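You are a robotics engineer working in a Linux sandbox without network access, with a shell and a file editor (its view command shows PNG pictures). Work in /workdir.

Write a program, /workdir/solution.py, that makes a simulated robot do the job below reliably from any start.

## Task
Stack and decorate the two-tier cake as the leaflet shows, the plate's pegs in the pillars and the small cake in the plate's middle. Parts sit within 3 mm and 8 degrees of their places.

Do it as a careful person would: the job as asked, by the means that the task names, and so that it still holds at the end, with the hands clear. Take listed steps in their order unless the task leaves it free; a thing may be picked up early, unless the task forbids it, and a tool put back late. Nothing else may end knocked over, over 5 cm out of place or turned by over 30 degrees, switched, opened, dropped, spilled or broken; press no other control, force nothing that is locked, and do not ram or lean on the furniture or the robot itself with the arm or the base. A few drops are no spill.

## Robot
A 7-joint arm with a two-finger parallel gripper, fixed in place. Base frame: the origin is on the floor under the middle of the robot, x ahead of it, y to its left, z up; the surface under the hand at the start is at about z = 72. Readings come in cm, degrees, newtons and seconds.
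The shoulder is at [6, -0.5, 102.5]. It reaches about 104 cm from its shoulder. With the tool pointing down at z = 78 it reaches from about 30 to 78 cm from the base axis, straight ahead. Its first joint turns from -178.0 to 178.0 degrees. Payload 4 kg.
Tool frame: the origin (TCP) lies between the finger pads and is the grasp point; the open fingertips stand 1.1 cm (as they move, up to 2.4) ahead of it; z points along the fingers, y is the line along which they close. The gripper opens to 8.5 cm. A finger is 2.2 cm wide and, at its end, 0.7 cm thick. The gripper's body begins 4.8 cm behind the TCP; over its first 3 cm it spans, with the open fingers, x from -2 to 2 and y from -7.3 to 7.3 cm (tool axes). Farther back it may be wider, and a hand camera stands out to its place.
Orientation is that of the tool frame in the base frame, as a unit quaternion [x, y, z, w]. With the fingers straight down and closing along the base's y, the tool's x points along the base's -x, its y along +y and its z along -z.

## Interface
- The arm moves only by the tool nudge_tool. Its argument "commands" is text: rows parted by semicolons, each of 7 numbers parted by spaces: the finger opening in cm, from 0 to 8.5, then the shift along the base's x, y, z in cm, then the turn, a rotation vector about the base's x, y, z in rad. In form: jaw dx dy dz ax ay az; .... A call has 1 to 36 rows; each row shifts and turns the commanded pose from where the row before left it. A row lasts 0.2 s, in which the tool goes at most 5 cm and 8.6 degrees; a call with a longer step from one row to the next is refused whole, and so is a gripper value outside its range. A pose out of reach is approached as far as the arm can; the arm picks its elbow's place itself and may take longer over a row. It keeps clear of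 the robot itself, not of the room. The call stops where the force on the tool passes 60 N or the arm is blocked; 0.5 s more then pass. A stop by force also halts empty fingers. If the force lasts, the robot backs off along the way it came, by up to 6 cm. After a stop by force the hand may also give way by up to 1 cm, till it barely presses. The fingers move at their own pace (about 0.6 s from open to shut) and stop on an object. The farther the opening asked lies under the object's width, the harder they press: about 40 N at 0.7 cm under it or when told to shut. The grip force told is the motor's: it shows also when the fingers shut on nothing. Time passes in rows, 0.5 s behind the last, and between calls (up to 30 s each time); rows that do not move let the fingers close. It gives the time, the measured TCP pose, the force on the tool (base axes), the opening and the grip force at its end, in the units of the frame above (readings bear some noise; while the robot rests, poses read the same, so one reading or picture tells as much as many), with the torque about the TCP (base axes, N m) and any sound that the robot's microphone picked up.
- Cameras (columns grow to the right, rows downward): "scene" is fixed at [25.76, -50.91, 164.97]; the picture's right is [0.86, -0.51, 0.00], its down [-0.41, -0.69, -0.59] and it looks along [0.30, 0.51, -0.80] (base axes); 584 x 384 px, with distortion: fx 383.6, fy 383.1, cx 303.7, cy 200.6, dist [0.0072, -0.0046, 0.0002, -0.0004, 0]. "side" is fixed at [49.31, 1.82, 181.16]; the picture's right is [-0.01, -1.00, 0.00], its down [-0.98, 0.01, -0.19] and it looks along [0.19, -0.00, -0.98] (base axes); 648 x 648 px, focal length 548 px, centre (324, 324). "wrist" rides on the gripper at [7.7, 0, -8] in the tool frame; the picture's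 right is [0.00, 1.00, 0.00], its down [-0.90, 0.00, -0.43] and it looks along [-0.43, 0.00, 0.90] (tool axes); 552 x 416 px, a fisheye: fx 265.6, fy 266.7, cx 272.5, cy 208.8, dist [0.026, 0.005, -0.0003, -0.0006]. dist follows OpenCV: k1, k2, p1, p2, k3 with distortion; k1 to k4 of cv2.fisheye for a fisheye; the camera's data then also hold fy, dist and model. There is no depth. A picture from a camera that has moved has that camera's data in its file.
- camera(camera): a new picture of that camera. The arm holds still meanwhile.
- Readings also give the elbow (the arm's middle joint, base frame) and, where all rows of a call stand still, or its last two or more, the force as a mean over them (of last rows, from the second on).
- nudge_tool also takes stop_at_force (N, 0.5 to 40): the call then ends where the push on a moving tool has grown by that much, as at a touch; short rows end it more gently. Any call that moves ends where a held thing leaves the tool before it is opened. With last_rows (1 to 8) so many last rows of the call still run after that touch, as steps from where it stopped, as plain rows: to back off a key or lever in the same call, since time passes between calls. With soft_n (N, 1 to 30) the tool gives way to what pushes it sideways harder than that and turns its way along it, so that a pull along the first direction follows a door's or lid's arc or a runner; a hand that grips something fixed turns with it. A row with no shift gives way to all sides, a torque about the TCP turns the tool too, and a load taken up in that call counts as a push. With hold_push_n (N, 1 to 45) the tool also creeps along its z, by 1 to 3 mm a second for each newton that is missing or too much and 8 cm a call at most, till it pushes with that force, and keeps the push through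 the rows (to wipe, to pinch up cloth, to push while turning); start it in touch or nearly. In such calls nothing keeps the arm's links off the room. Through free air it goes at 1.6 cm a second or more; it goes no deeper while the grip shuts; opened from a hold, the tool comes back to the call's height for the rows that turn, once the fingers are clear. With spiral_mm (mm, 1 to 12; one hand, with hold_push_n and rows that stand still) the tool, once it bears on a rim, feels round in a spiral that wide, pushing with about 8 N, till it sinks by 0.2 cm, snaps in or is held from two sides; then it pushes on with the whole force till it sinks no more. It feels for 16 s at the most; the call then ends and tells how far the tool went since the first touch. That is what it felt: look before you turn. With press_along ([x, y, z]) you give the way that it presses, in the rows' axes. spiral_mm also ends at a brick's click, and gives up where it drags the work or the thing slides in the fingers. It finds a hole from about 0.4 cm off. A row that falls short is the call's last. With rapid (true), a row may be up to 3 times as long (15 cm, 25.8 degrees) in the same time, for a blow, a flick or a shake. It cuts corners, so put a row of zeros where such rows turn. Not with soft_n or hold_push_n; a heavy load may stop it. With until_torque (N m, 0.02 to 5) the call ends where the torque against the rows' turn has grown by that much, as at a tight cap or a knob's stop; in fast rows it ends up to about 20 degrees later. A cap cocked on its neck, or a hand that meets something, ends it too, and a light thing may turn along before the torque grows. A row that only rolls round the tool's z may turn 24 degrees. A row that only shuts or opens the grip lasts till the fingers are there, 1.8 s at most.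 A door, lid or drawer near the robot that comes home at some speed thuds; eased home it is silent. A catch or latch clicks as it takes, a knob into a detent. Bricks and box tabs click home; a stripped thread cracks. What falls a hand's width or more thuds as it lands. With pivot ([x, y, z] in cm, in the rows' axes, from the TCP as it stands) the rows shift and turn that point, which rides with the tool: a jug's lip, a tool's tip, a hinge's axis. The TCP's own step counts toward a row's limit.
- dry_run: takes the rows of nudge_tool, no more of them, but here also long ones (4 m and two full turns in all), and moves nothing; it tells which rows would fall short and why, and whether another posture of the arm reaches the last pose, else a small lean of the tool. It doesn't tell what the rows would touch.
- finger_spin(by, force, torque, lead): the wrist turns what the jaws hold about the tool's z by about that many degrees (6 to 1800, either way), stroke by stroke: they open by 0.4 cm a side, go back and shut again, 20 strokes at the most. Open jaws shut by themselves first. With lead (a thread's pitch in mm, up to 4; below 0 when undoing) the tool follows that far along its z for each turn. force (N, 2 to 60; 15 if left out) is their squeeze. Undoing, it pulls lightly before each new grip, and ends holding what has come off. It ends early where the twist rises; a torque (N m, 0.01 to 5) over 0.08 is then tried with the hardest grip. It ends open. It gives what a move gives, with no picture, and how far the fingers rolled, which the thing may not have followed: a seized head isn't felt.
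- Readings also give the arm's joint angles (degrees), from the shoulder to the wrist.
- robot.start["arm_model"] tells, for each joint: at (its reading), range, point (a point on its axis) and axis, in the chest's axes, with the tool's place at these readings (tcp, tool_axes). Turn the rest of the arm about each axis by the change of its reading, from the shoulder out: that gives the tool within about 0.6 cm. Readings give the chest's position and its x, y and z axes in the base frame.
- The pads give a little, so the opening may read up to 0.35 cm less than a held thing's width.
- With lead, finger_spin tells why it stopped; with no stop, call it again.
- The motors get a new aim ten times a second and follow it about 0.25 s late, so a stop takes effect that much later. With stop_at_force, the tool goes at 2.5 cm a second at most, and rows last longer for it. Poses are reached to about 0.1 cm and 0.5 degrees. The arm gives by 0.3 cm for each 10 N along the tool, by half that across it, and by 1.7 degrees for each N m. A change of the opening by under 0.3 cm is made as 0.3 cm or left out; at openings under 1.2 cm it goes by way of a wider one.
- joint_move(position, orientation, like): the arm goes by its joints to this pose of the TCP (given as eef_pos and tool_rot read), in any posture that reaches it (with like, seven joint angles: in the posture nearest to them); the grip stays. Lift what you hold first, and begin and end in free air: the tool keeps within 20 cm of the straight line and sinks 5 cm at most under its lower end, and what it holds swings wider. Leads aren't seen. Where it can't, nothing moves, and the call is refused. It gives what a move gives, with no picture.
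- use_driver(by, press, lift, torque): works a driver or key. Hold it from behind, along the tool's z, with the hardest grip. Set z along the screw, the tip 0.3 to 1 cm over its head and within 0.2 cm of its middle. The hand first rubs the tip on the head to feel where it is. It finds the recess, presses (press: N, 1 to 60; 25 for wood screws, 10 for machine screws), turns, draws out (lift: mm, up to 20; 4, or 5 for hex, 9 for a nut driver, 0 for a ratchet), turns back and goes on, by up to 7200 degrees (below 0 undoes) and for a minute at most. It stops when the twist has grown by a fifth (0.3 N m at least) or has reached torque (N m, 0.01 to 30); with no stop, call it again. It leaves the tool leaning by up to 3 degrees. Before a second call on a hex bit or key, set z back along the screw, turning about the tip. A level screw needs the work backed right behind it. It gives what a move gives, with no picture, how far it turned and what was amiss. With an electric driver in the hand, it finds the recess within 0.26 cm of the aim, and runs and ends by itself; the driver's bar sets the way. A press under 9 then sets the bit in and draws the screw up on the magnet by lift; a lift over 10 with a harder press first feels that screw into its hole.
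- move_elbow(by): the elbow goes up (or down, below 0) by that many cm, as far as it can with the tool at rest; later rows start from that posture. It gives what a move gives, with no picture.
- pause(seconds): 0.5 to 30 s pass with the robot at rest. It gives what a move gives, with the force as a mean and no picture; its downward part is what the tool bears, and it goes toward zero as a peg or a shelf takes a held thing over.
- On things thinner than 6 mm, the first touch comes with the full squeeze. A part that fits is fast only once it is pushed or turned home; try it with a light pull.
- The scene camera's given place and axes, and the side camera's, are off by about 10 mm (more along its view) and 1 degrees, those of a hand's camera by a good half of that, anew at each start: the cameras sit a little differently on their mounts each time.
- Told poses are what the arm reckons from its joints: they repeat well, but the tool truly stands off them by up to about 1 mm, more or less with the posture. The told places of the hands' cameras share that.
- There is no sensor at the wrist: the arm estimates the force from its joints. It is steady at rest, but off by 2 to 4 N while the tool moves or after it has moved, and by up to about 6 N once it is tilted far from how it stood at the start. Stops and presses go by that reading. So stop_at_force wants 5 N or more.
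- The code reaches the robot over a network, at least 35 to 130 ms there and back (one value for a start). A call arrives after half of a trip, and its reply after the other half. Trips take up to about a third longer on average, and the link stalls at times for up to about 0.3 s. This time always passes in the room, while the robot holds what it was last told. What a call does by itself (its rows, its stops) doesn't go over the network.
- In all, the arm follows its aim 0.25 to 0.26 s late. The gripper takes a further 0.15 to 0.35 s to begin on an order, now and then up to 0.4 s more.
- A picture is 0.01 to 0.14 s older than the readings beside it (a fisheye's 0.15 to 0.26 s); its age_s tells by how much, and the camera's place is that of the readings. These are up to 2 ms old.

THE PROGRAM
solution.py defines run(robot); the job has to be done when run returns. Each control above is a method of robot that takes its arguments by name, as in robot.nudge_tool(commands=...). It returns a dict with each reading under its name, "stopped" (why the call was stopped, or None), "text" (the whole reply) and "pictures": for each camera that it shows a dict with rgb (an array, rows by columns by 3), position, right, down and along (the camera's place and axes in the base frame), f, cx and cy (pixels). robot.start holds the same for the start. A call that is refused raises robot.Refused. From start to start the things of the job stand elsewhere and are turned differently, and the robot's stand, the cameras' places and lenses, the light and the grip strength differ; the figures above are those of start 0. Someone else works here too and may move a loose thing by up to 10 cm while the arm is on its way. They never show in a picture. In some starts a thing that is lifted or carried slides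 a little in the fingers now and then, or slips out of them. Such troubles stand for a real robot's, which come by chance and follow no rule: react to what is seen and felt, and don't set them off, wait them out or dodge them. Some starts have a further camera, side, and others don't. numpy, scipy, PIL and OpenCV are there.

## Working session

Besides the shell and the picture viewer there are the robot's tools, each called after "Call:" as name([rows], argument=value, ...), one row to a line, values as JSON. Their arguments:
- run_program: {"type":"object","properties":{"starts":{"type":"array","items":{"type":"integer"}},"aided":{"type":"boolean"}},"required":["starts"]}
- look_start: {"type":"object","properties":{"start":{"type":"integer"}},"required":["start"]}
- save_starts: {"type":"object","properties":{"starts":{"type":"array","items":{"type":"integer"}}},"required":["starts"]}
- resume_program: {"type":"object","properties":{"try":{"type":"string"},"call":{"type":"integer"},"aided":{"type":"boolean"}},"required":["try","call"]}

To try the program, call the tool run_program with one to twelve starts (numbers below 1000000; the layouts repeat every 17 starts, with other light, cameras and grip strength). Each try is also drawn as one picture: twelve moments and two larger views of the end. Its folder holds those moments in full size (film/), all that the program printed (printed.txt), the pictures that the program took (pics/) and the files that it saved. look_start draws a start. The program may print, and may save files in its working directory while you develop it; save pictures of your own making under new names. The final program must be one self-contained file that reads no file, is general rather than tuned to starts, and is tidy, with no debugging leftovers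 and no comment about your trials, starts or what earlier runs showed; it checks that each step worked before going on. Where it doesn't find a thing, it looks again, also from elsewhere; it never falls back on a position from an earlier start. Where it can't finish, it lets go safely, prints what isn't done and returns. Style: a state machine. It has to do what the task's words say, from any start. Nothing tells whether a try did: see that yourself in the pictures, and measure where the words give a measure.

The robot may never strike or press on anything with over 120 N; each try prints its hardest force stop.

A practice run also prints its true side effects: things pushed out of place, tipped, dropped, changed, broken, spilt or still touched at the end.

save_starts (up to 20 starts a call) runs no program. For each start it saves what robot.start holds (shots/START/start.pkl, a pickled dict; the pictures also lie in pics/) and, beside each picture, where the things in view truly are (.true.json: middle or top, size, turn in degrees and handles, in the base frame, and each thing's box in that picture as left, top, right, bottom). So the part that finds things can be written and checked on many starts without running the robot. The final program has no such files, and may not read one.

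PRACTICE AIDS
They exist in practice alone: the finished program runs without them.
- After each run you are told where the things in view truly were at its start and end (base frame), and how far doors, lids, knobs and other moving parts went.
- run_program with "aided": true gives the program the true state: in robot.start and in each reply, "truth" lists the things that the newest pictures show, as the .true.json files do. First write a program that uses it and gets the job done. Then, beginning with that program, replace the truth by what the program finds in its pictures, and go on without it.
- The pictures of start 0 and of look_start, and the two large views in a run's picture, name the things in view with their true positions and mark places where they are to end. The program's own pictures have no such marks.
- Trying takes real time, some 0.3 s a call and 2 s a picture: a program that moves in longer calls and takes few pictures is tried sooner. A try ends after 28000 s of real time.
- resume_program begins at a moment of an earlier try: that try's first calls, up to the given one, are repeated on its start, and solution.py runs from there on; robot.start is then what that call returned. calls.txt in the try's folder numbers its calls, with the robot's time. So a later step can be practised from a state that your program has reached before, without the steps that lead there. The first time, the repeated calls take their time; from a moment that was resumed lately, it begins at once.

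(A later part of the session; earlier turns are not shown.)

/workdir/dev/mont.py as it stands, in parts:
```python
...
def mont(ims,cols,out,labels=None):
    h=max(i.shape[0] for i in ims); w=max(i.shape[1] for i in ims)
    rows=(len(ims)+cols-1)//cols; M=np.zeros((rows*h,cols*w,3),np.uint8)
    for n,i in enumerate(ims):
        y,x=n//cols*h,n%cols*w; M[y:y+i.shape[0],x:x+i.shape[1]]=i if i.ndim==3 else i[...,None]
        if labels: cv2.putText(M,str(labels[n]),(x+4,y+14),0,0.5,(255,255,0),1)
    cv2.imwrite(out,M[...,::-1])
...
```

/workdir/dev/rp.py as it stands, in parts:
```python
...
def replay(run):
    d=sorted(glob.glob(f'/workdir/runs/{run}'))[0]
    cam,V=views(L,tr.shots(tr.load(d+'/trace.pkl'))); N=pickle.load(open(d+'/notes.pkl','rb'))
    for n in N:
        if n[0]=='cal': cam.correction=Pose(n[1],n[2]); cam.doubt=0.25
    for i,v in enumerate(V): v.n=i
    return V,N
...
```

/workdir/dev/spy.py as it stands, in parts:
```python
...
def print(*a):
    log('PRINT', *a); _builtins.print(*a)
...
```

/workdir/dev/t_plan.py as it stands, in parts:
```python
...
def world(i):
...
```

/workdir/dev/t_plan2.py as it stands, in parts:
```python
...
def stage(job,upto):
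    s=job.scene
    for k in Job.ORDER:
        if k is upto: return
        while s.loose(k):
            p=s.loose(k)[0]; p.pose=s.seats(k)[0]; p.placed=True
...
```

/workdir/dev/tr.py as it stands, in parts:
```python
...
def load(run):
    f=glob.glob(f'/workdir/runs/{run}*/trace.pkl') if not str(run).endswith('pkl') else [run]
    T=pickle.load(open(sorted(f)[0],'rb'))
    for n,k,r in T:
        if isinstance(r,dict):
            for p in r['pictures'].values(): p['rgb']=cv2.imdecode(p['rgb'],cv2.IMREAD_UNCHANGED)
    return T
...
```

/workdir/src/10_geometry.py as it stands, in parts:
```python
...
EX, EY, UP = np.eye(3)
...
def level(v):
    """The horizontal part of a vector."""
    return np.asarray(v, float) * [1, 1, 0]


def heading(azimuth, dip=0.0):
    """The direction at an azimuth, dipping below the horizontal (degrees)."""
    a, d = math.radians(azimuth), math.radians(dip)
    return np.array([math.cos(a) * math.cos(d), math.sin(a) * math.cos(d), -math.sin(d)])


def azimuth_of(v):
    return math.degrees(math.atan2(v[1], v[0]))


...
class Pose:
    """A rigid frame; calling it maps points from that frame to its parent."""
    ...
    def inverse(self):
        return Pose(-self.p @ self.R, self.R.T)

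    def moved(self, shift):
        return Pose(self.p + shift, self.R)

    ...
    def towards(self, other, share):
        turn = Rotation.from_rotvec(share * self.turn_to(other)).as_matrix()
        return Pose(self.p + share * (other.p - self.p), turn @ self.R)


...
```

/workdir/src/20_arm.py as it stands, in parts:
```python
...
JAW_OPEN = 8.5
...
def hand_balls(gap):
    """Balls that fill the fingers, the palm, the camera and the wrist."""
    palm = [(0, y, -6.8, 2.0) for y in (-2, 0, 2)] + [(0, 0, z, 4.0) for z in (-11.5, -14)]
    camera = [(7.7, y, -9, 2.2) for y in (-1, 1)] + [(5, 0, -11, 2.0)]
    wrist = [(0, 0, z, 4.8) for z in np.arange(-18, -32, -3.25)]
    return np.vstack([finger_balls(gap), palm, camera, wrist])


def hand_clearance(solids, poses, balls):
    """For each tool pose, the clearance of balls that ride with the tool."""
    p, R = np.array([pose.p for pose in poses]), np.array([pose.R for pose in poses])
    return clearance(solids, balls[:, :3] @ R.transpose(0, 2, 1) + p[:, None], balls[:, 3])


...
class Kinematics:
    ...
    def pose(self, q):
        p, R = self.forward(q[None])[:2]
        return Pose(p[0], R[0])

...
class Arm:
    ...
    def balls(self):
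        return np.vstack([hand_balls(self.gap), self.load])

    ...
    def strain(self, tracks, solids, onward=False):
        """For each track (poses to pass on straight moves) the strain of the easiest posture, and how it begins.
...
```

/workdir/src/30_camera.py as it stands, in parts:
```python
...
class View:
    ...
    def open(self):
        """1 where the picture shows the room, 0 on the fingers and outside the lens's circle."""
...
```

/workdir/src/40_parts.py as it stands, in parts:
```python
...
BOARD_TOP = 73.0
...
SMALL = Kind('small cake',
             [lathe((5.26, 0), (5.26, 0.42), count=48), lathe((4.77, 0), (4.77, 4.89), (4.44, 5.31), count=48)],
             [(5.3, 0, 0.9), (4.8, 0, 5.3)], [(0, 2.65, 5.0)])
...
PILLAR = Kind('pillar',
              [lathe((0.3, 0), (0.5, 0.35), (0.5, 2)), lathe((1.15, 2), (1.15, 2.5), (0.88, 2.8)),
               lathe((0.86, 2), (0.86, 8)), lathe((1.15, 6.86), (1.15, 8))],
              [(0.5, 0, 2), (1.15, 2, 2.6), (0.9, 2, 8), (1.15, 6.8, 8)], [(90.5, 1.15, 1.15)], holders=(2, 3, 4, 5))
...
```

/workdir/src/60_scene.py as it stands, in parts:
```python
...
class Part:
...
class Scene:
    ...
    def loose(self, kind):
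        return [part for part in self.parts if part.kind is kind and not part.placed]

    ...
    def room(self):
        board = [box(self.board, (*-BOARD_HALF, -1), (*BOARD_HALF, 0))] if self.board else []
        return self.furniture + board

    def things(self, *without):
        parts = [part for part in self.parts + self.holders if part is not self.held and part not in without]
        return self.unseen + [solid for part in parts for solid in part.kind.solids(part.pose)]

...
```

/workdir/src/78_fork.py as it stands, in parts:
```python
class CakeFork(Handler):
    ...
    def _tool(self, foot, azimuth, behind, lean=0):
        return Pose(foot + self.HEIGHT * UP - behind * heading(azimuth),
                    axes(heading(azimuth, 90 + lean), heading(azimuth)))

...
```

```bash
cd /workdir && cat src/78_fork.py src/90_job.py dev/spy.py dev/hooks.py
```

```text
class CakeFork(Handler):
    """Handles the small cake, which is soft and a little wider than the open jaws.

    The open fingers, pointing down, push it like a fork and slide up to its widest place when a holder stops it.
    Where they stick, they squeeze it lightly and move on while it recovers.
    """
    HEIGHT = 3.6                            # of the TCP over the cake's foot
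    CLEAR, TOUCH, DEEP = 5.0, 3.15, 0.5     # from the TCP to the cake's axis
    STOP = 6.5                              # from a holder to the axis of the cake that touches it
    SQUEEZE = (8.2, 7.9)
    PUSH_GAP, PUSH_REACH = 3.0, 5.55        # the opening for a small push, and from the TCP to the cake's axis then

    def _tool(self, foot, azimuth, behind, lean=0):
        return Pose(foot + self.HEIGHT * UP - behind * heading(azimuth),
                    axes(heading(azimuth, 90 + lean), heading(azimuth)))

    def _see(self, part):
        """Follow the cake by the hole in its top; gives how far ahead of the TCP its axis is."""
        offset = hole_offset(self.eyes.look(), part.pose, 3.0)
        if offset is None:
            raise Setback('the small cake is not seen between the fingers')
        part.pose = part.pose.moved(offset)
        return (part.pose.p - self.arm.pose.p) @ self.arm.pose.x

    def _lane(self, part):
        """The best way to push the cake to a holder: the tool's track and the loose parts on it."""
        scene, lanes, hand = self.scene, [], hand_balls(JAW_OPEN)
        foot = level(part.middle) + BOARD_TOP * UP
        others = [other for other in scene.parts if not other.placed and other is not part]
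        for holder, lean in itertools.product(scene.holders, (0, 12, 24, 33)):
            azimuth = azimuth_of(holder.pose.p - foot)
            stop = holder.pose.p - self.STOP * heading(azimuth)
            start, end = self._tool(foot, azimuth, self.CLEAR, lean), self._tool(stop, azimuth, self.DEEP)
            touch = self._tool(stop, azimuth, self.TOUCH)
            track = [start.moved(7 * UP), start, touch, end.moved(1.5 * end.x), end.moved(8 * UP)]
            swept = [start.towards(touch, share) for share in np.linspace(0, 1, 16)] + [end]
            cakes = [Pose(point) for point in np.linspace(foot, stop, 16)]

            def room(solids):
                return min(hand_clearance(solids, swept, hand).min(),
                           hand_clearance(solids, cakes[1:], SMALL.balls(Pose())).min())

            if room(scene.things(part, holder, *others)) > 0:
                blockers = [other for other in others if room(other.kind.solids(other.pose)) < 0.4]
                lever = abs(np.cross(stop - scene.large.pose.p, end.x)[2])      # with which the push turns the board
                cost = self.arm.rate([track], scene.room(), hand, 0.1, 1.2)[0] + (norm(stop - foot) + lever + lean) / 15
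                lanes += [(cost + 3 * len(blockers), track, blockers)] * bool(np.isfinite(cost))
        if not lanes:
            raise Setback('the small cake cannot be pushed to a holder')
        return min(lanes, key=lambda lane: lane[0])[1:]

    def blockers(self, part):
        return self._lane(part)[1]

    def _stroke(self, shift):
        """Squeeze the cake, then open the fingers and move them at once."""
        for opening in (*self.SQUEEZE, 7.6):
            self.arm.set_jaw(opening)
        self.arm.rows([(JAW_OPEN, shift, np.zeros(3))])

    def take(self, part, to_place):
        arm, scene = self.arm, self.scene
        views = self.eyes.locate(part)
        track, blockers = self._lane(part)
        if blockers:
            raise Setback('something lies in the way of the small cake')
        arm.set_jaw(JAW_OPEN)
        arm.travel(track, scene.solids())
        self._confirm_still_there(part, views)
        _, start, touch, *_ = track
        way, stop = touch.x, level(touch(self.TOUCH * EX)) + BOARD_TOP * UP
        arm.line(start.moved(3.5 * UP), 8)
        if arm.feel(start, 2.5, 8):
            raise Setback('the hand met something beside the small cake')
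        arm.line(touch, 3)
        part.pose = Pose(stop)
        self._get_round(part, stop, way)
        for opening in self.SQUEEZE:
            arm.set_jaw(opening)
        scene.move_board(way * max((part.pose.p - stop) @ way, 0))
        self.resting, arm.way_out = False, arm.pose.moved(6 * UP)
        arm.line(arm.pose.moved(3 * UP), 2.5)
        arm.line(arm.way_out, 6)

    def _get_round(self, part, stop, way):
        """Work the fingers up to the middle of the cake that stands against a holder."""
        arm = self.arm
        arm.way_out = arm.pose.moved(7 * UP - 2 * way)
        ahead = self._see(part)
        self._holding(part, arm.pose.inverse() * part.pose)
        self.resting, arm.way_out = True, None
        for _ in range(14):
            slid = (part.pose.p - stop) @ way
            if ahead < self.DEEP + 0.15 or slid > 2:
                break
            step = min(0.7, ahead - self.DEEP + 0.1) * way + (part.pose.p - arm.pose.p) @ arm.pose.y * arm.pose.y / 2
            if slid > 0.4:
                self._stroke(step)
            else:
                arm.line(arm.aim.moved(step), 1.3)
            ahead = self._see(part)
        arm.line(arm.aim.moved(-0.5 * way), 1.3)
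        if self._see(part) > self.DEEP + 0.6:
            raise Setback('the fingers do not get round the small cake')
        self._holding(part, arm.pose.inverse() * part.pose)

    def holds(self):
        return hole_offset(self.eyes.look(), self.arm.pose * self.hold, 2.5) is not None

    def measure(self):
        part = self.scene.held
        part.pose = self.arm.pose * self.hold
        self._see(part)
        self._holding(part, self.arm.pose.inverse() * part.pose)

    def _set_down(self, feet):
        """Carry the cake to the easiest of some places and lower it there; False if none can be reached."""
        arm, scene, part = self.arm, self.scene, self.scene.held
        tools = [Pose(foot - R @ self.hold.p, R) for foot in feet
                 for R in (axes(-UP, heading(azimuth)) for azimuth in range(0, 360, 15))]
        tracks = [[tool.moved(3 * UP), tool, tool.moved(-6 * tool.x)] for tool in tools]
        costs = arm.rate(tracks, scene.solids(part), hand_balls(JAW_OPEN), 0.5, 1.5)
        index = arm.glide_to_best(tracks, costs + [norm(arm.pose.turn_to(tool)) for tool in tools], scene.solids())
        if index is None:
            return False
        foot = tools[index](self.hold.p)
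        self.measure()
        arm.line(Pose(foot - tools[index].R @ self.hold.p - 0.1 * UP, tools[index].R), 1.5)
        part.pose, self.resting, arm.way_out = Pose(foot), True, None
        return True

    def put(self):
        self.scene.held.placed = self._set_down([self.scene.seats(SMALL)[0].p])
        return self.scene.held.placed

    def park(self):
        if not self._set_down(self.scene.free_spots(4)):
            raise Setback('the small cake cannot be set down')

    def let_go(self):
        arm, part = self.arm, self.scene.held
        home = self.scene.seats(SMALL)[0].p if part.placed else part.pose.p - 1.5 * arm.pose.x
        way = unit(level(arm.pose.x))
        arm.set_jaw(JAW_OPEN)
        for _ in range(10):
            try:
                if self._see(part) > self.TOUCH:
                    break
            except Setback:
                break
            arm.line(arm.aim.moved(np.clip((home - part.pose.p) @ way + 0.5, 0, 3) * way), 1.5)
            self._stroke(-3 * way)
        else:
            raise Setback('the fingers do not come off the small cake')
        self.forget()
        arm.way_out = arm.aim.moved(-2 * way + 4 * UP)
        arm.line(arm.way_out.moved(-4 * UP), 3)
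        arm.line(arm.way_out, 8)

    def check(self, part):
        try:
            self.eyes.measure_top_tier()
        except Setback:
            part.placed = False
            raise
        return True

    def centre(self):
        """Push the cake, with all that is on it, till it stands in the middle of the plate."""
        part, further = self.scene.placed(SMALL)[0], 0.0
        miss = self.eyes.measure_top_tier()
        for _ in range(6):
            if norm(miss) < (0.16 if self.scene.placed(HEART) else 0.09):
                return
            way = unit(miss)
            self._push(part.pose.p + miss + further * way, azimuth_of(way))
            miss = self.eyes.measure_top_tier()
            further = np.clip(further + miss @ way, -0.2, 0.3)
        if norm(miss) > 0.2:
            raise Setback('the small cake is not in the middle of the plate')

    def _push(self, goal, azimuth):
        """Push the cake to a place with the sides of the fingertips."""
        arm, solids, way = self.arm, self.scene.solids(), heading(azimuth)
        cake = self.scene.placed(SMALL)[0]
        back = (norm(goal - cake.pose.p) + 1) * way
        tip = goal + 2.2 * UP - (self.PUSH_REACH - PAD_HALF_WIDTH) * way
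        tools = [Pose(tip - R @ [side * PAD_HALF_WIDTH, 0, fingertip(self.PUSH_GAP)], R) for side in (1, -1)
                 for R in (axes(heading(azimuth, dip), side * way) for dip in (85, 70))]
        tracks = [[tool.moved(5 * UP - 2 * way - back), tool.moved(-back), tool] for tool in tools]
        arm.set_jaw(self.PUSH_GAP)
        costs = arm.rate(tracks, self.scene.solids(cake), hand_balls(self.PUSH_GAP), 0.5, 1.5)
        over, start, end = tracks[arm.travel_to_best(tracks, costs, solids)]
        arm.line(start, 6)
        arm.creep([end.moved(-0.4 * way), end], (0, 0, fingertip(self.PUSH_GAP)), 1, 12)
        arm.line(start, 3)
        arm.line(over, 8)
        self.scene.move_top_tier(goal - cake.pose.p)


# ---------------------------------------------------------------------- the job

class Job:
    """The state machine: each state does its work and gives the next state, or None at the end."""
    ORDER = (ROSE, PILLAR, PLATE, SMALL, WREATH, HEART)
    PATIENCE = 10       # setbacks without progress after which the job is given up
    MOST_STEPS = 250

    def __init__(self, robot):
        self.robot = robot
        self.arm, self.scene = Arm(robot), Scene()
        self.eyes = Eyes(self.arm, self.scene)
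        tools = self.arm, self.scene, self.eyes
        self.handlers = {**dict.fromkeys(self.ORDER, Pincher(*tools)), PLATE: PlateTongs(*tools), SMALL: CakeFork(*tools)}
        self.part, self.to_place = None, True       # the part at hand, and whether it goes to its place or aside
        self.centred = True                         # nothing has touched the small cake since it was centred
        self.setbacks = self.attempts = 0

    @property
    def handler(self):
        return self.handlers[self.part.kind]

    def missing(self):
        """The kinds of parts that are not all placed, in the leaflet's order."""
        return [kind for kind in self.ORDER if len(self.scene.placed(kind)) < self.scene.WANTED[kind]]

    def run(self):
        state = self.survey
        for step in itertools.count():
            if step > self.MOST_STEPS or self.setbacks >= self.PATIENCE:
                state = self.finish
            try:
                state = state()
            except (Setback, self.robot.Refused) as trouble:
                print(f'Setback: {trouble}.')
                self.setbacks += 1
                state = self.recover
            if state is None:
                return

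    def survey(self):
        """Look over the table, a second time from other places if a part is not found."""
        self.eyes.survey()
        if len(self.scene.parts) <= sum(self.scene.WANTED.values()):
            self.eyes.survey()
        return self.choose

    def choose(self):
        """Choose the next part by the leaflet, or one that is in its way."""
        if not self.centred and self.setbacks < 4:
            return self.centre
        if not self.missing():
            return self.finish
        kind = self.missing()[0]
        if not self.scene.loose(kind):
            raise Setback(f'no {kind.name} is seen')
        part = self.handlers[kind].easiest(self.scene.loose(kind))
        blockers = self.handlers[kind].blockers(part)
        self.part, self.to_place = (blockers[0], False) if blockers else (part, True)
        return self.take

    def take(self):
        self.attempts = 0
        self.handler.take(self.part, self.to_place)
        return self.measure

    def measure(self):
        """Find how the part sits in the hand."""
        self.attempts += 1
        self.handler.measure()
        return self.put if self.to_place else self.park

    def put(self):
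        self.centred &= not self.scene.placed(PLATE)
        return self.release if self.handler.put() else self.park

    def park(self):
        """Lay the part aside, to take it anew later."""
        self.setbacks += self.to_place
        self.handler.park()
        return self.release

    def release(self):
        self.handler.let_go()
        return self.check if self.part.placed else self.survey

    def check(self):
        if not self.handler.check(self.part):
            print(f'Setback: the {self.part.kind.name} does not sit in its place.')
            self.setbacks += 3
            return self.choose
        self.setbacks = 0
        return self.survey if self.part.kind is SMALL else self.choose

    def centre(self):
        self.handlers[SMALL].centre()
        self.centred = True
        return self.choose

    def recover(self):
        """Get the hand into free air; then go on with the part if it is still held, else look again."""
        if self.scene.held and self.handler.resting:
            return self.release
        self.arm.withdraw()
        if self.scene.held:
            if self.handler.holds():
                return self.measure if self.attempts < 4 else self.park
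            self.handler.forget()
        return self.survey

    def finish(self):
        """Set down what may still be held, get the hand clear and tell what is left undone."""
        for step in (self.arm.withdraw, self._set_down, self._lower_and_open, self._stand_clear):
            try:
                step()
            except (Setback, self.robot.Refused) as trouble:
                print(f'Setback: {trouble}.')
        left = [kind.name for kind in self.missing()] + ['centring the small cake'] * (not self.centred)
        print('Not done: ' + ', '.join(left) + '.' if left else 'The cake is stacked and decorated.')

    def _set_down(self):
        if self.scene.held:
            if not self.handler.resting:
                self.handler.park()
            self.handler.let_go()

    def _lower_and_open(self):
        if self.scene.held:
            if not self.handler.resting:
                self.arm.feel(self.arm.aim.moved(-30 * UP), 2.5, 6)
            self.arm.set_jaw(self.arm.gap + 1.5)
            self.handler.forget()

    def _stand_clear(self):
        if self.scene.large:
            self.eyes.look_at(self.scene.large.top + 14 * UP, 22)


def run(robot):
    Job(robot).run()


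# ---- development recorder
import pickle as _pickle, traceback as _traceback, time as _time, builtins as _builtins
np.set_printoptions(precision=2, suppress=True, linewidth=200)
_LOG = []
def log(*a):
    _LOG.append(' '.join(str(x) for x in a))
def print(*a):
    log('PRINT', *a); _builtins.print(*a)
def _pack(reply):
    r = {k: v for k, v in reply.items() if k not in ('text', 'pictures')}
    r['pictures'] = {n: {**p, 'rgb': cv2.imencode('.png', p['rgb'])[1]} for n, p in (reply.get('pictures') or {}).items()}
    return r
class _Spy:
    def __init__(s, robot):
        s._r = robot; s.start = robot.start; s.Refused = robot.Refused
        s.trace = [('start', {}, _pack(robot.start))]; s.truth = robot.start.get('truth'); s.npic = 0; s.notes = []
    def __getattr__(s, name):
        def call(**kw):
            if len(s.trace) > 2600: raise RuntimeError('call budget')
            try:
                reply = getattr(s._r, name)(**kw)
            except s.Refused as e:
                s.trace.append((name, kw, str(e))); log(f'  #{len(s.trace)-1} {name} REFUSED {e}'); raise
            s.trace.append((name, kw, _pack(reply)))
            n = len(s.trace) - 1
            if name == 'camera':
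                s.truth = reply.get('truth'); log(f'  #{n} camera {s.npic}'); s.npic += 1
            elif name != 'pause':
                log(f'  #{n} {name[:5]} t={reply["t"]} p={reply["eef_pos"]} gap={reply["finger_gap"]}/{reply["gripper_force"]} F={reply["contact_force"]}', reply['stopped'] or '')
            return reply
        return call
_run = run
def run(robot):
    spy = _SPY[0] = _Spy(robot); t0 = _time.process_time()
    try:
        _run(spy)
    except Exception:
        log(_traceback.format_exc()); _builtins.print(_traceback.format_exc()[-600:])
    finally:
        log('cpu', _time.process_time() - t0, 'calls', len(spy.trace), 'pics', spy.npic)
        open('log.txt', 'w').write('\n'.join(_LOG) + '\n')
        _pickle.dump(spy.trace, open('trace.pkl', 'wb')); _pickle.dump(spy.notes, open('notes.pkl', 'wb'))


# ---- development hooks
_TN = {'pillar': 'cake pillar', 'heart': 'heart topper', 'rose': 'sugar rose', 'wreath': 'sugar wreath', 'small cake': 'small iced cake', 'separator plate': 'separator plate', 'large cake': 'large iced cake'}
_SPY = [None]
def _err(kind, pose):
    T = [t for t in (_SPY[0].truth or []) if t['name'] == _TN.get(kind.name)]
    m = kind.middle(pose); s = f'at {m} tilt {angle_between(pose.z, UP):.0f}'
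    if T:
        t = min(T, key=lambda t: norm(t['centre'] - m)); s += f" err {m - t['centre']} true tilt {t['tilt']} yaw {t['yaw']}"
    return s
def _hook(cls, name, after=None, before=None):
    if not hasattr(cls, name): return
    f = getattr(cls, name)
    def g(self, *a, **k):
        if before: before(self, *a, **k)
        r = f(self, *a, **k)
        if after: after(self, r, *a, **k)
        return r
    setattr(cls, name, g)
_fit = fit; _QUIET = [0]; _FITS = []
def fit(kind, guess, views, *a, **k):
    pose, shares = _fit(kind, guess, views, *a, **k)
    if not _QUIET[0] and kind is not HOLDER:
        (len(views) == 1 and kind is PLATE and len(a) == 3 and a[0][0] == 0.3) or log(f'@   fit {kind.name} pics {[getattr(v, "n", None) for v in views]} shares {shares} moved {kind.middle(pose) - kind.middle(guess)} turn {np.degrees(norm(guess.turn_to(pose))):.1f}', _err(kind, pose))
        _SPY[0].notes.append(('fit', kind.name, [v.n for v in views], (guess.p, guess.R), (pose.p, pose.R), shares))
    return pose, shares
_laid_flat = laid_flat
def laid_flat(kind, pose, views):
    _QUIET[0] += 1; p = _laid_flat(kind, pose, views); _QUIET[0] -= 1; p is pose and log('@     NOT flat', _err(kind, p)); return p
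_dot_offsets = dot_offsets
def dot_offsets(view, points, within, *a):
    o = _dot_offsets(view, points, within, *a); a or log(f'@   dots pic {view.n} z {points[0][2]:.1f}', str(o[:, :2].round(2).tolist()).replace('[nan, nan]', '-')); return o
_calibrate = calibrate
def calibrate(camera, views, top):
    t = _calibrate(camera, views, top); c = camera.correction
    _SPY[0].notes.append(('cal', c.p, c.R)); log('@ calibrated', c.p, np.degrees(Pose().turn_to(c)), _err(LARGE, t.moved(-LARGE_HEIGHT * UP)), 'yaw %.1f z %.2f' % (azimuth_of(t.x), t.p[2])); return t
_hook(Camera, 'look', after=lambda s, v: setattr(v, 'n', _SPY[0].npic - 1))
_hook(Search, 'find', before=lambda s, k: _QUIET.__setitem__(0, 1), after=lambda s, r, k: (_QUIET.__setitem__(0, 0), log('@   found', k.name, r and _err(k, r))))
for _n in ('survey', 'take', 'measure', 'put', 'park', 'release', 'check', 'centre', 'recover', 'finish'):
    _hook(Job, _n, before=lambda s, _n=_n: log('@ ==', _n, s.part and s.part.kind.name, s.part and s.part.middle, f'call {len(_SPY[0].trace)} pic {_SPY[0].npic}'))
_hook(Pincher, 'plan', after=lambda s, r, p, seats: log('@   plan', p.kind.name, p.middle, bool(seats), r and (r.grip.height, r.grip.slant, r.opening, round(r.cost, 2))))
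_CR = []
_hook(Arm, 'creep', before=lambda s, goals, point, *a: _CR.__setitem__(slice(None), [list(goals), point, []]), after=lambda s, r, *a: log('@   creep left %.2f' % r, ' '.join(_CR[2]), s.force, s.stopped and s.stopped[:30]))
_hook(Arm, 'glide_to_best', after=lambda s, r, t, c, *a: log('@   glide', r, r is not None and round(c[r], 2), s.pose.p, 'z', s.pose.z, 'x', s.pose.x, 'q', np.degrees(s.q).round()))
_hook(CakeFork, '_see', after=lambda s, r, p, *a: log('@   see ahead %.2f gap %.2f/%.1f' % (r, s.arm.gap, s.arm.squeeze), s.arm.force, _err(SMALL, p.pose)))
_hook(Handler, '_holding', after=lambda s, r, p, h: log('@   hold', p.kind.name, h(p.kind.height / 2 * UP), 'z', h.z, 'x', h.x, _err(p.kind, s.arm.pose * h), 'my yaw %.1f' % azimuth_of((s.arm.pose * h).x)))
_drift = drift
def drift(*a):
    r = _drift(*a); log('@   drift %.1f' % r); return r
def _at_stop(s, r, view, px):
    if px == 7: log('@   in hand', _err(s.scene.held.kind, s.arm.pose * s.hold), 'seat', s.scene.seats(s.scene.held.kind)[0].p)
_hook(Pincher, '_has_shifted', after=_at_stop)
_hook(Pincher, '_fit_hold', before=lambda s, v: _QUIET.__setitem__(0, 1), after=lambda s, r, v: (_QUIET.__setitem__(0, 0), r and fit(s.scene.held.kind, v.tool * r, [v], np.full(6, 1e-4), reaches=(2.5,))))
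_hook(Arm, 'pinch', after=lambda s, r, *a: (r or s.robot.camera(camera='wrist'), log('@   pinch', r, s.gap, s.squeeze, s.pose.p, s.force, r or _SPY[0].npic - 1)))
_hook(Arm, 'feel', after=lambda s, r, goal, *a, **k: _CR[2].append('(%d,%d,%d)' % tuple(np.round(100 * (s.pose(_CR[1]) - _CR[0].pop(0)(_CR[1]))))))
_setback = Setback.__init__
Setback.__init__ = lambda s, *a: (_setback(s, *a), log('@ SETBACK', *a))[0]

def _snap(job):
    sc = job.scene; n = sum(not isinstance(t[2], str) for t in _SPY[0].trace) - 1 + _BASE[0]
    _SPY[0].notes.append(('state', n, (sc.board.p, sc.board.R), [(p.kind.name, p.pose.p, p.pose.R, p.placed) for p in sc.parts], (job.eyes.camera.correction.p, job.eyes.camera.correction.R), job.eyes.camera.gain, job.centred))
    log('@ == choose at', n)
_BASE = [0]
_hook(Job, 'choose', before=_snap)
_hook(Eyes, 'measure_top_tier', after=lambda s, r: log('@   top tier miss', r[:2], _err(SMALL, s.scene.placed(SMALL)[0].pose), [(w.pose.p - s.scene.placed(SMALL)[0].pose.p)[:2] for w in s.scene.placed(WREATH)]))
_hook(CakeFork, '_push', before=lambda s, g, a: log('@   push to', g, round(a)))
_hook(CakeFork, '_stroke', before=lambda s, g: log('@   stroke', round(norm(g), 2)))
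```

```bash
cd /workdir/dev && (timeout 560 python3 t_plan2.py "range(0,9)" > /tmp/p1.txt 2>&1 & timeout 560 python3 t_plan2.py "range(9,17)" > /tmp/p2.txt 2>&1; wait; cat /tmp/p1.txt /tmp/p2.txt | cut -c1-220)
```

```text
0 n26 first (310, 1) 0.2 3.6 2s known: (340, 1)1.8 (320, 1)1.1 (310, -1)1.7 | the small cake cannot be pushed to a holder
1 n16 first (310, -1) 0.2 3.6 1s known: (290, 1)1.1 (320, -1)0.8 (340, -1)1.8 | lane az 56 len 21 []
2 n16 first (330, -1) 0.2 3.7 1s known: (0, -1)2.6 (320, -1)0.7 (350, -1)0.8 | lane az 86 len 12 []
3 n18 first (300, -1) 0.2 3.4 1s known: (290, -1)1.1 (320, -1)0.8 (330, -1)1.4 | lane az 39 len 12 ['heart']
4 n20 first (320, 1) 0.3 5.9 1s known: (10, 1)2.4 (320, 1)0.9 (350, -1)1.2 | lane az 49 len 14 []
5 n16 first (310, 1) 0.3 5.8 1s known: (290, 1)1.1 (320, 1)0.9 (340, 1)1.6 | lane az 45 len 15 []
6 n18 first (300, -1) 0.2 3.2 1s known: (290, -1)0.9 (300, -1)0.6 (320, -1)1.0 | lane az 66 len 15 ['heart']
7 n18 first (320, -1) 0.3 5.9 1s known: (300, 1)3.3 (320, 1)1.1 (350, -1)1.4 | lane az 21 len 8 []
8 n16 first (310, 1) 0.2 3.7 1s known: (290, 1)1.8 (320, 1)0.7 (340, 1)1.2 | lane az 46 len 8 []
9 n16 first (310, 1) 0.2 4.1 1s known: (300, 1)2.8 (320, 1)0.8 (340, 1)1.3 | lane az 37 len 19 []
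10 n22 first (320, 1) 0.2 4.3 1s known: (300, 1)2.8 (320, 1)1.0 (350, 1)1.6 | lane az 63 len 16 []
11 n20 first (310, 1) 0.3 3.9 1s known: (290, 1)1.2 (320, -1)0.9 (340, 1)1.5 | lane az 24 len 15 []
12 n18 first (300, 1) 0.2 5.8 1s known: (290, 1)1.0 (320, 1)0.8 (340, 1)1.7 | lane az 84 len 16 ['heart']
13 n22 first (310, 1) 0.2 4.0 2s known: (80, 1)1.8 (90, 1)2.7 (310, 1)1.5 | lane az 51 len 21 []
14 n16 first (310, -1) 0.2 3.4 1s known: (290, -1)1.2 (320, -1)0.8 (330, -1)1.2 | lane az 49 len 19 []
15 n19 first (320, -1) 0.2 5.8 1s known: (300, 1)4.1 (320, 1)1.0 (350, -1)1.2 | lane az 50 len 16 []
16 n20 first (290, 1) 0.2 3.3 1s known: (290, 1)0.7 (310, 1)0.7 (330, 1)1.9 | lane az 69 len 14 ['heart']
```

View /workdir/start0/pics/000_side.png

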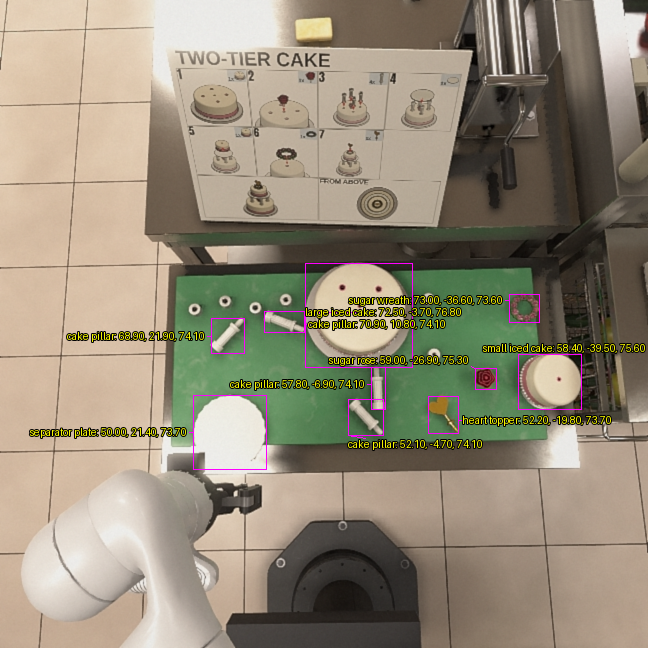

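```bash
cd /workdir && cat dev/t_plan.py && python3 - <<'E'
import json,glob
for i in range(17):
    for f in sorted(glob.glob(f'shots/{i}/**/*.true.json',recursive=True))[:1]:
        d=json.load(open(f)); 
        T=d if isinstance(d,list) else d.get('things',d)
        print(i,[(t['name'][:9],[round(x,1) for x in t['centre'][:2]]) for t in T if t['name'] in('small iced cake','large iced cake')])
E
```

```text
import sys,time; sys.path.insert(0,'/workdir/dev')
from ds import *
L=lib(); globals().update({k:v for k,v in L.items() if not k.startswith('__')})
class R: pass
def world(i):
    f=f'/workdir/dev/world{i}.pkl'
    if not os.path.exists(f):
        cam,V=calviews(L,i); W=[v for v in V if v.name=='survey']; b=fit_board(find_board(V[0]),W); out=[]
        seen=set()
        for v in V:
            if v.name in KN:
                t=nearest_truth(v,v.name); key=(t['name'],tuple(np.round(t['centre'])))
                if key in seen or (t['name']!='cake pillar' and t['name'] in [s[0] for s in seen]): continue
                seen.add(key); k=L[KN[t['name']]]; vs=[w for w in V if w.name==v.name and nearest_truth(w,w.name)['centre']==t['centre']]
                gs=[truepose(L,t)]+([truepose(L,{**t,'yaw':t['yaw']+180})] if t['tilt']>45 else [])
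                p,sh=max((settle(k,g,vs) for g in gs),key=lambda r:r[1].mean()); out.append((KN[t['name']],p.p,p.R))
        t=[t for v in V for t in truth(v,'large iced cake')][-1]
        st=tr.load(RUNS[i]+'/trace.pkl')[0][2]; st['pictures']={}
        pickle.dump((st,(b.p,b.R),t,out),open(f,'wb'))
    st,b,t,out=pickle.load(open(f,'rb')); r=R(); r.start=st
    job=Job(r); s=job.scene; s.set_board(Pose(*b)); s.unseen=[]
    s.large=Part(LARGE,upright([*t['centre'][:2],73],t['yaw']),True); s.parts=[s.large]+[Part(L[k],Pose(p,Rm)) for k,p,Rm in out]
    return job
def turned_seats(place, yaws): return [upright(place, y) for y in yaws]
def show(p): return 'NONE' if p is None else f'[g{p.grip.height} a{p.grip.slant} o{p.opening:.1f} c{p.cost:.1f}]'
if __name__=='__main__':
  for i in eval(sys.argv[1]):
    job=world(i); s=job.scene; P=job.pincher; t0=time.time(); out=f'{i} yaw {azimuth_of(s.large.pose.x):.0f} '
    ys=range(0,360,15); r=s.loose(ROSE)[0]; seats=turned_seats(s.holes()[0]-2*UP,ys); out+='rose'+show(P.plan(r,seats)); r.pose,r.placed=seats[0],True
    for _ in range(len(s.loose(PILLAR))):
        hole=max((h for h in s.holes()[1:] if s.is_free(h)),key=norm); seats=turned_seats(hole-2*UP,ys)
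        pl,part=min([(P.plan(p,seats),p) for p in s.loose(PILLAR)],key=lambda e:e[0].cost if e[0] else 99)
        out+=' '+show(pl); part.pose,part.placed=seats[0],True
    c=s.large.pose.p
    for k,z in((PLATE,12.72),(SMALL,14.22)): p=s.loose(k)[0]; p.pose,p.placed=Pose(c+z*UP),True
    w=s.loose(WREATH)[0]; seats=turned_seats(c+19.52*UP,ys); out+=' wr'+show(P.plan(w,seats)); w.pose,w.placed=seats[0],True
    h=s.loose(HEART)[0]; a=azimuth_of(s.large.pose.x)
    out+=' heart'+show(P.plan(h,turned_seats(c+17.52*UP,a+np.array([90,270]))))+show(P.plan(h,turned_seats(c+17.52*UP,a+np.array([0,180]))))
    print(out,'%.0fs'%(time.time()-t0),flush=True)
0 [('large ice', [72.5, -3.7]), ('small ice', [58.4, -39.5])]
1 [('large ice', [51.5, -5.3]), ('small ice', [39.9, -37.8])]
2 [('large ice', [45.3, 1.2]), ('small ice', [45.7, -26.5])]
3 [('large ice', [52.5, -7.5]), ('small ice', [43.9, -30.3])]
4 [('large ice', [64.9, 2.2]), ('small ice', [52.6, -24.1])]
5 [('large ice', [59.2, -6.0]), ('small ice', [55.4, -32.7])]
6 [('large ice', [46.6, -14.3]), ('small ice', [41.3, -43.4])]
7 [('large ice', [59.8, 1.4]), ('small ice', [52.9, -16.6])]
8 [('large ice', [51.8, -3.8]), ('small ice', [56.3, -24.9])]
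9 [('large ice', [57.5, -2.5]), ('small ice', [43.1, -29.1])]
10 [('large ice', [61.5, -0.2]), ('small ice', [45.6, -30.3])]
11 [('large ice', [58.5, -8.5]), ('small ice', [53.7, -29.5])]
12 [('large ice', [61.5, -6.4]), ('small ice', [59.9, -38.1])]
13 [('large ice', [54.2, -9.8]), ('small ice', [35.0, -42.1])]
14 [('large ice', [51.9, -7.7]), ('small ice', [40.4, -37.2])]
15 [('large ice', [57.5, 2.5]), ('small ice', [48.2, -24.8])]
16 [('large ice', [50.8, -10.6]), ('small ice', [46.4, -39.3])]
```

```bash
cd /workdir/dev && cat > t_lane.py <<'E'
import sys; sys.path.insert(0,'/workdir/dev')
from t_plan2 import *
job=world(int(sys.argv[1])); s=job.scene; arm=job.arm
while len(s.loose(PILLAR))<4: s.parts.append(Part(PILLAR,Pose()))
stage(job,SMALL); H=job.handlers[SMALL]; part=s.loose(SMALL)[0]
print(s.board.p, azimuth_of(s.board.x), part.pose.p, s.board.inverse()(part.pose.p))
hand=hand_balls(JAW_OPEN); foot=level(part.middle)+BOARD_TOP*UP
others=[o for o in s.parts if not o.placed and o is not part]
for holder,lean in itertools.product(s.holders[:2],(0,12,24,33)):
    az=azimuth_of(holder.pose.p-foot); stop=holder.pose.p-H.STOP*heading(az)
    start,end=H._tool(foot,az,H.CLEAR,lean),H._tool(stop,az,H.DEEP); touch=H._tool(stop,az,H.TOUCH)
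    track=[start.moved(7*UP),start,touch,end.moved(1.5*end.x),end.moved(8*UP)]
    swept=[start.towards(touch,sh) for sh in np.linspace(0,1,16)]+[end]; cakes=[Pose(p) for p in np.linspace(foot,stop,16)]
    so=s.things(part,holder,*others)
    print(round(az),lean,'hand',hand_clearance(so,swept,hand).min().round(2),'cake',hand_clearance(so,cakes[1:],SMALL.balls(Pose())).min().round(2),'room',hand_clearance(s.room(),track,hand).round(2),'strain',[arm.strain([[p]],s.room())[0].round(1)[0] for p in track],arm.strain([track],s.room())[0])
E
python3 t_lane.py 0
```

```text
[64.39 -2.88 73.  ] -0.2267124365903923 [ 59.04 -40.04  73.05] [ -5.2  -37.18   0.05]
77 0 hand 6.47 cake 7.15 room [-0.75 -1.77  2.48  2.48 10.48] strain [np.float64(0.2), np.float64(0.2), np.float64(0.2), np.float64(0.2), np.float64(0.2)] [0.22]
77 12 hand 6.47 cake 7.15 room [-0.17 -0.17  2.48  2.48 10.48] strain [np.float64(0.2), np.float64(0.2), np.float64(0.2), np.float64(0.2), np.float64(0.2)] [0.2]
77 24 hand 6.47 cake 7.15 room [-0.32 -0.32  2.48  2.48 10.48] strain [np.float64(0.2), np.float64(0.2), np.float64(0.2), np.float64(0.2), np.float64(0.2)] [0.2]
77 33 hand 6.47 cake 7.15 room [-0.39 -0.39  2.48  2.48 10.48] strain [np.float64(0.2), np.float64(0.2), np.float64(0.2), np.float64(0.2), np.float64(0.2)] [0.21]
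54 0 hand 2.58 cake 2.3 room [-2.15 -2.15  2.48  2.48  8.78] strain [np.float64(0.2), np.float64(0.2), np.float64(0.1), np.float64(0.1), np.float64(0.1)] [0.18]
54 12 hand 2.58 cake 2.3 room [-1.42 -1.42  2.48  2.48  8.78] strain [np.float64(0.2), np.float64(0.2), np.float64(0.1), np.float64(0.1), np.float64(0.1)] [0.17]
54 24 hand 2.58 cake 2.3 room [-1.06 -1.06  2.48  2.48  8.78] strain [np.float64(0.2), np.float64(0.2), np.float64(0.1), np.float64(0.1), np.float64(0.1)] [0.17]
54 33 hand 2.58 cake 2.3 room [-1.12 -1.12  2.48  2.48  8.78] strain [np.float64(0.2), np.float64(0.2), np.float64(0.1), np.float64(0.1), np.float64(0.1)] [0.18]
```

```bash
cd /workdir && ls runs | tail -12; cat dev/lg.sh dev/rp.py dev/tr.py; for r in $(ls runs | tail -12); do echo $r $(ls runs/$r | tr '\n' ' '); done | cut -c1-150
```

```text
030_start4
031_start1
031_start4
032_start1
032_start4
033_start4
034_start0
034_start1
034_start2
034_start3
034_start5
034_start6
#!/bin/sh
# usage: lg.sh run [from-pattern] [lines] [grep -v pattern]
sed -n "/${2:-calibrated}/,\$p" /workdir/runs/$1/log.txt | grep -v '^  #\|found\|^    \|^  File\|^PRINT' | grep -v "${4:-XXXX}" | sed 's/np.float64//; s/the commanded pose.*//; s/true tilt/T/; s/separator //; s/small cake/small/; s/\[ */[/g; s/ *\]/]/g; s/  */ /g' | cut -c3-170 | head -${3:-200}
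import sys,time; sys.path.insert(0,'/workdir/dev')
from ds import *
L=lib(); globals().update({k:v for k,v in L.items() if not k.startswith('__')})
KINDS={k.name:k for k in (PILLAR,HEART,ROSE,WREATH,SMALL,PLATE,LARGE,HOLDER)}
def replay(run):
    d=sorted(glob.glob(f'/workdir/runs/{run}'))[0]
    cam,V=views(L,tr.shots(tr.load(d+'/trace.pkl'))); N=pickle.load(open(d+'/notes.pkl','rb'))
    for n in N:
        if n[0]=='cal': cam.correction=Pose(n[1],n[2]); cam.doubt=0.25
    for i,v in enumerate(V): v.n=i
    return V,N
def fits(run,which,size=220,zoom=2,cols=4,guess=False):
    V,N=replay(run); ims=[]; lab=[]
    for n in N:
        if n[0]=='fit':
            for k,sh in zip(n[2],n[5]):
                if which(n[1],k):
                    ims.append(overlay(L,V[k],KINDS[n[1]],Pose(*n[3 if guess else 4]),size,zoom,(0,0,255) if n[1] in('rose','wreath') else (255,0,0))); lab.append(f'{k} {n[1]} {sh:.2f}')
    mont(ims,cols,'/workdir/v/m.png',lab)
if __name__=='__main__':
    fits(sys.argv[1],eval('lambda name,k:'+sys.argv[2]),*[eval(a) for a in sys.argv[3:]])
import pickle,cv2,numpy as np,glob,sys
def load(run):
    f=glob.glob(f'/workdir/runs/{run}*/trace.pkl') if not str(run).endswith('pkl') else [run]
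    T=pickle.load(open(sorted(f)[0],'rb'))
    for n,k,r in T:
        if isinstance(r,dict):
            for p in r['pictures'].values(): p['rgb']=cv2.imdecode(p['rgb'],cv2.IMREAD_UNCHANGED)
    return T
def shots(T):
    out=[]; last=None
    for i,(n,k,r) in enumerate(T):
        if not isinstance(r,dict): continue
        if 'eef_pos' in r: last=r
        if n=='camera' and 'wrist' in r['pictures']: out.append(dict(call=i,name=k.get('name',''),pic=r['pictures']['wrist'],state=last,truth=r.get('truth')))
    return out
if __name__=='__main__':
    from mont import mont
    S=shots(load(sys.argv[1])); idx=[i for i in eval(sys.argv[2]) if i<len(S)]; cols=int(sys.argv[3]); sc=float(sys.argv[4]) if len(sys.argv)>4 else 1
    mont([cv2.resize(S[i]['pic']['rgb'],None,fx=sc,fy=sc,interpolation=cv2.INTER_CUBIC if sc>1 else cv2.INTER_AREA) for i in idx],cols,'/workdir/v/m.png',[f"{i} {S[i]['name']}" for i in idx])
030_start4 calls.txt film film.png pics printed.txt solution.py
031_start1 calls.txt film film.png log.txt notes.pkl pics printed.txt solution.py trace.pkl
031_start4 calls.txt film film.png log.txt notes.pkl pics printed.txt solution.py trace.pkl
032_start1 calls.txt film film.png log.txt notes.pkl pics printed.txt solution.py trace.pkl
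032_start4 calls.txt film film.png log.txt notes.pkl pics printed.txt solution.py trace.pkl
033_start4 calls.txt film film.png log.txt notes.pkl pics printed.txt solution.py trace.pkl
034_start0 calls.txt film film.png log.txt notes.pkl pics printed.txt solution.py trace.pkl
034_start1 calls.txt film film.png log.txt notes.pkl pics printed.txt solution.py trace.pkl
034_start2 calls.txt film film.png log.txt notes.pkl pics printed.txt solution.py trace.pkl
034_start3 calls.txt film film.png log.txt notes.pkl pics printed.txt solution.py trace.pkl
034_start5 calls.txt film film.png log.txt notes.pkl pics printed.txt solution.py trace.pkl
034_start6 calls.txt film film.png log.txt notes.pkl pics printed.txt solution.py trace.pkl
```

```bash
cd /workdir && python3 dev/tr.py 034_start0 "[5,6]" 2 1 && grep -n "small cake" runs/034_start0/log.txt | grep "found\|fit" | head -8 | cut -c1-200
```

```text
47:@   found small cake at [ 58.44 -39.68  75.66] tilt 17 err [ 0.04 -0.18  0.06] true tilt 11 yaw -118.0
589:@   fit small cake pics [65, 66] shares [0.94 0.94] moved [ 0.05  0.17 -0.08] turn 6.1 at [ 58.49 -39.51  75.58] tilt 11 err [ 0.09  0.09 -0.02] true tilt 11 yaw -118.0
597:@   fit small cake pics [65, 66, 67] shares [0.93 0.94 0.96] moved [-0.01  0.01  0.03] turn 0.2 at [ 58.48 -39.5   75.61] tilt 11 err [0.08 0.1  0.01] true tilt 11 yaw -118.0
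628:@   found small cake at [ 58.42 -39.72  75.72] tilt 16 err [ 0.02 -0.12  0.12] true tilt 11 yaw -118.0
641:@   fit small cake pics [74, 75] shares [0.96 0.9 ] moved [ 0.06  0.21 -0.11] turn 5.0 at [ 58.48 -39.52  75.61] tilt 11 err [0.08 0.08 0.01] true tilt 11 yaw -118.0
649:@   fit small cake pics [74, 75, 76] shares [0.95 0.91 0.96] moved [0.01 0.   0.02] turn 0.2 at [ 58.5  -39.51  75.62] tilt 11 err [0.1  0.09 0.02] true tilt 11 yaw -118.0
730:@   found small cake at [ 58.42 -39.64  75.76] tilt 16 err [ 0.02 -0.04  0.16] true tilt 11 yaw -118.0
743:@   fit small cake pics [95, 96] shares [0.88 0.84] moved [ 0.06  0.1  -0.17] turn 4.0 at [ 58.48 -39.54  75.6 ] tilt 12 err [ 0.08  0.06 -0.  ] true tilt 11 yaw -118.0
```

View /workdir/v/m.png

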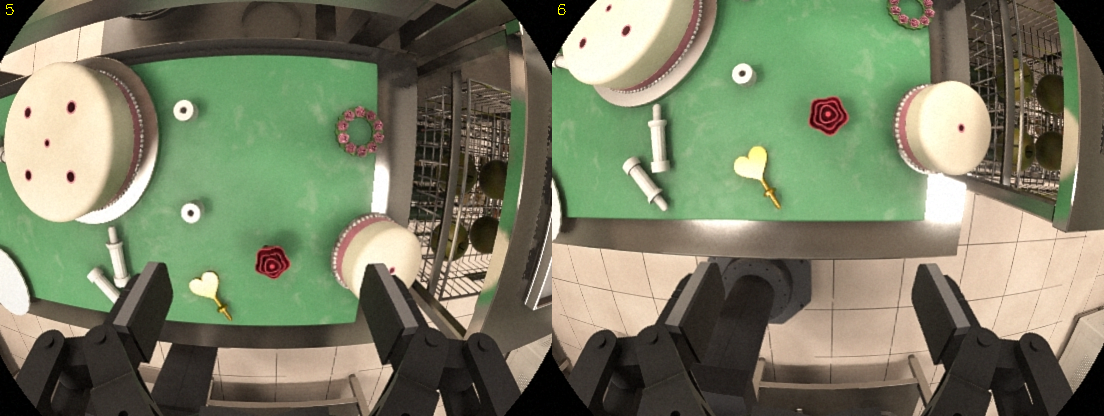

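```bash
cd /workdir && sed -n 597,612p runs/034_start0/log.txt | cut -c1-260; python3 - <<'E'
import sys; sys.path.insert(0,'dev')
from rp import *
V,N=replay('034_start0')
for i in (0,3,4,5,6,65,66,67): print(i,V[i].pose.p, V[i].pose.z)
mont([np.clip(V[i].rgb,0,255).astype(np.uint8) for i in (0,65,66,67)],2,'/workdir/v/m.png',['0','65','66','67'])
E
```

```text
@   fit small cake pics [65, 66, 67] shares [0.93 0.94 0.96] moved [-0.01  0.01  0.03] turn 0.2 at [ 58.48 -39.5   75.61] tilt 11 err [0.08 0.1  0.01] true tilt 11 yaw -118.0
@     NOT flat at [ 58.48 -39.5   75.61] tilt 11 err [0.08 0.1  0.01] true tilt 11 yaw -118.0
  #484 nudge t=746.3 p=[57.37, -44.27, 78.52] gap=8.52/0.1 F=[-4.9, 6.2, 25.8] 
  #485 nudge t=747.2 p=[57.41, -44.3, 78.52] gap=8.52/0.0 F=[-13.7, 11.1, 47.6] 
  #486 nudge t=748.1 p=[57.38, -44.5, 78.48] gap=8.52/0.1 F=[1.8, 0.7, 0.1] stopped in row 2: the force on the tool passed its limit at 63 N (the readings are from after the stop); the commanded pose is now the measured one
@ SETBACK the tool did not get to its goal (stopped in row 2: the force on the tool passed its limit at 63 N (the readings are from after the stop); the commanded pose is now the measured one)
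PRINT Setback: the tool did not get to its goal (stopped in row 2: the force on the tool passed its limit at 63 N (the readings are from after the stop); the commanded pose is now the measured one).
@ == recover small cake [ 58.48 -39.5   75.61] call 487 pic 68
  #487 nudge t=750.0 p=[57.36, -43.76, 83.57] gap=8.52/0.0 F=[-0.1, -0.9, -1.4] 
@ == survey small cake [ 58.48 -39.5   75.61] call 488 pic 68
  #488 joint t=752.5 p=[44.62, -34.01, 97.64] gap=8.52/0.0 F=[1.0, -0.6, 0.6] 
  #489 joint t=759.6 p=[52.24, 19.94, 97.59] gap=8.52/0.0 F=[0.8, -1.0, -0.7] 
  #490 joint t=761.8 p=[67.24, 25.56, 93.53] gap=8.52/0.0 F=[1.3, 0.9, 1.3] 
  #491 nudge t=762.7 p=[67.13, 25.64, 93.59] gap=8.52/0.1 F=[1.8, 0.7, -0.9] 
  #493 camera 68
  #494 joint t=766.1 p=[52.2, 25.64, 93.56] gap=8.52/0.1 F=[2.7, -0.6, -0.2] 
0 [ 52.95  -4.24 121.49] [-0.14 -0.01 -0.99]
3 [ 56.53  -1.03 102.45] [-0.24 -0.02 -0.97]
4 [ 71.43  -1.32 102.54] [-0.24 -0.02 -0.97]
5 [ 71.18 -26.24 102.56] [-0.24 -0.02 -0.97]
6 [ 56.26 -26.18 102.59] [-0.24 -0.02 -0.97]
65 [ 60.6  -35.67  93.93] [-0.03 -0.02 -1.  ]
66 [ 50.74 -35.28  92.35] [ 0.23 -0.15 -0.96]
67 [ 59.14 -36.51  91.14] [-0.09 -0.43 -0.9 ]
```

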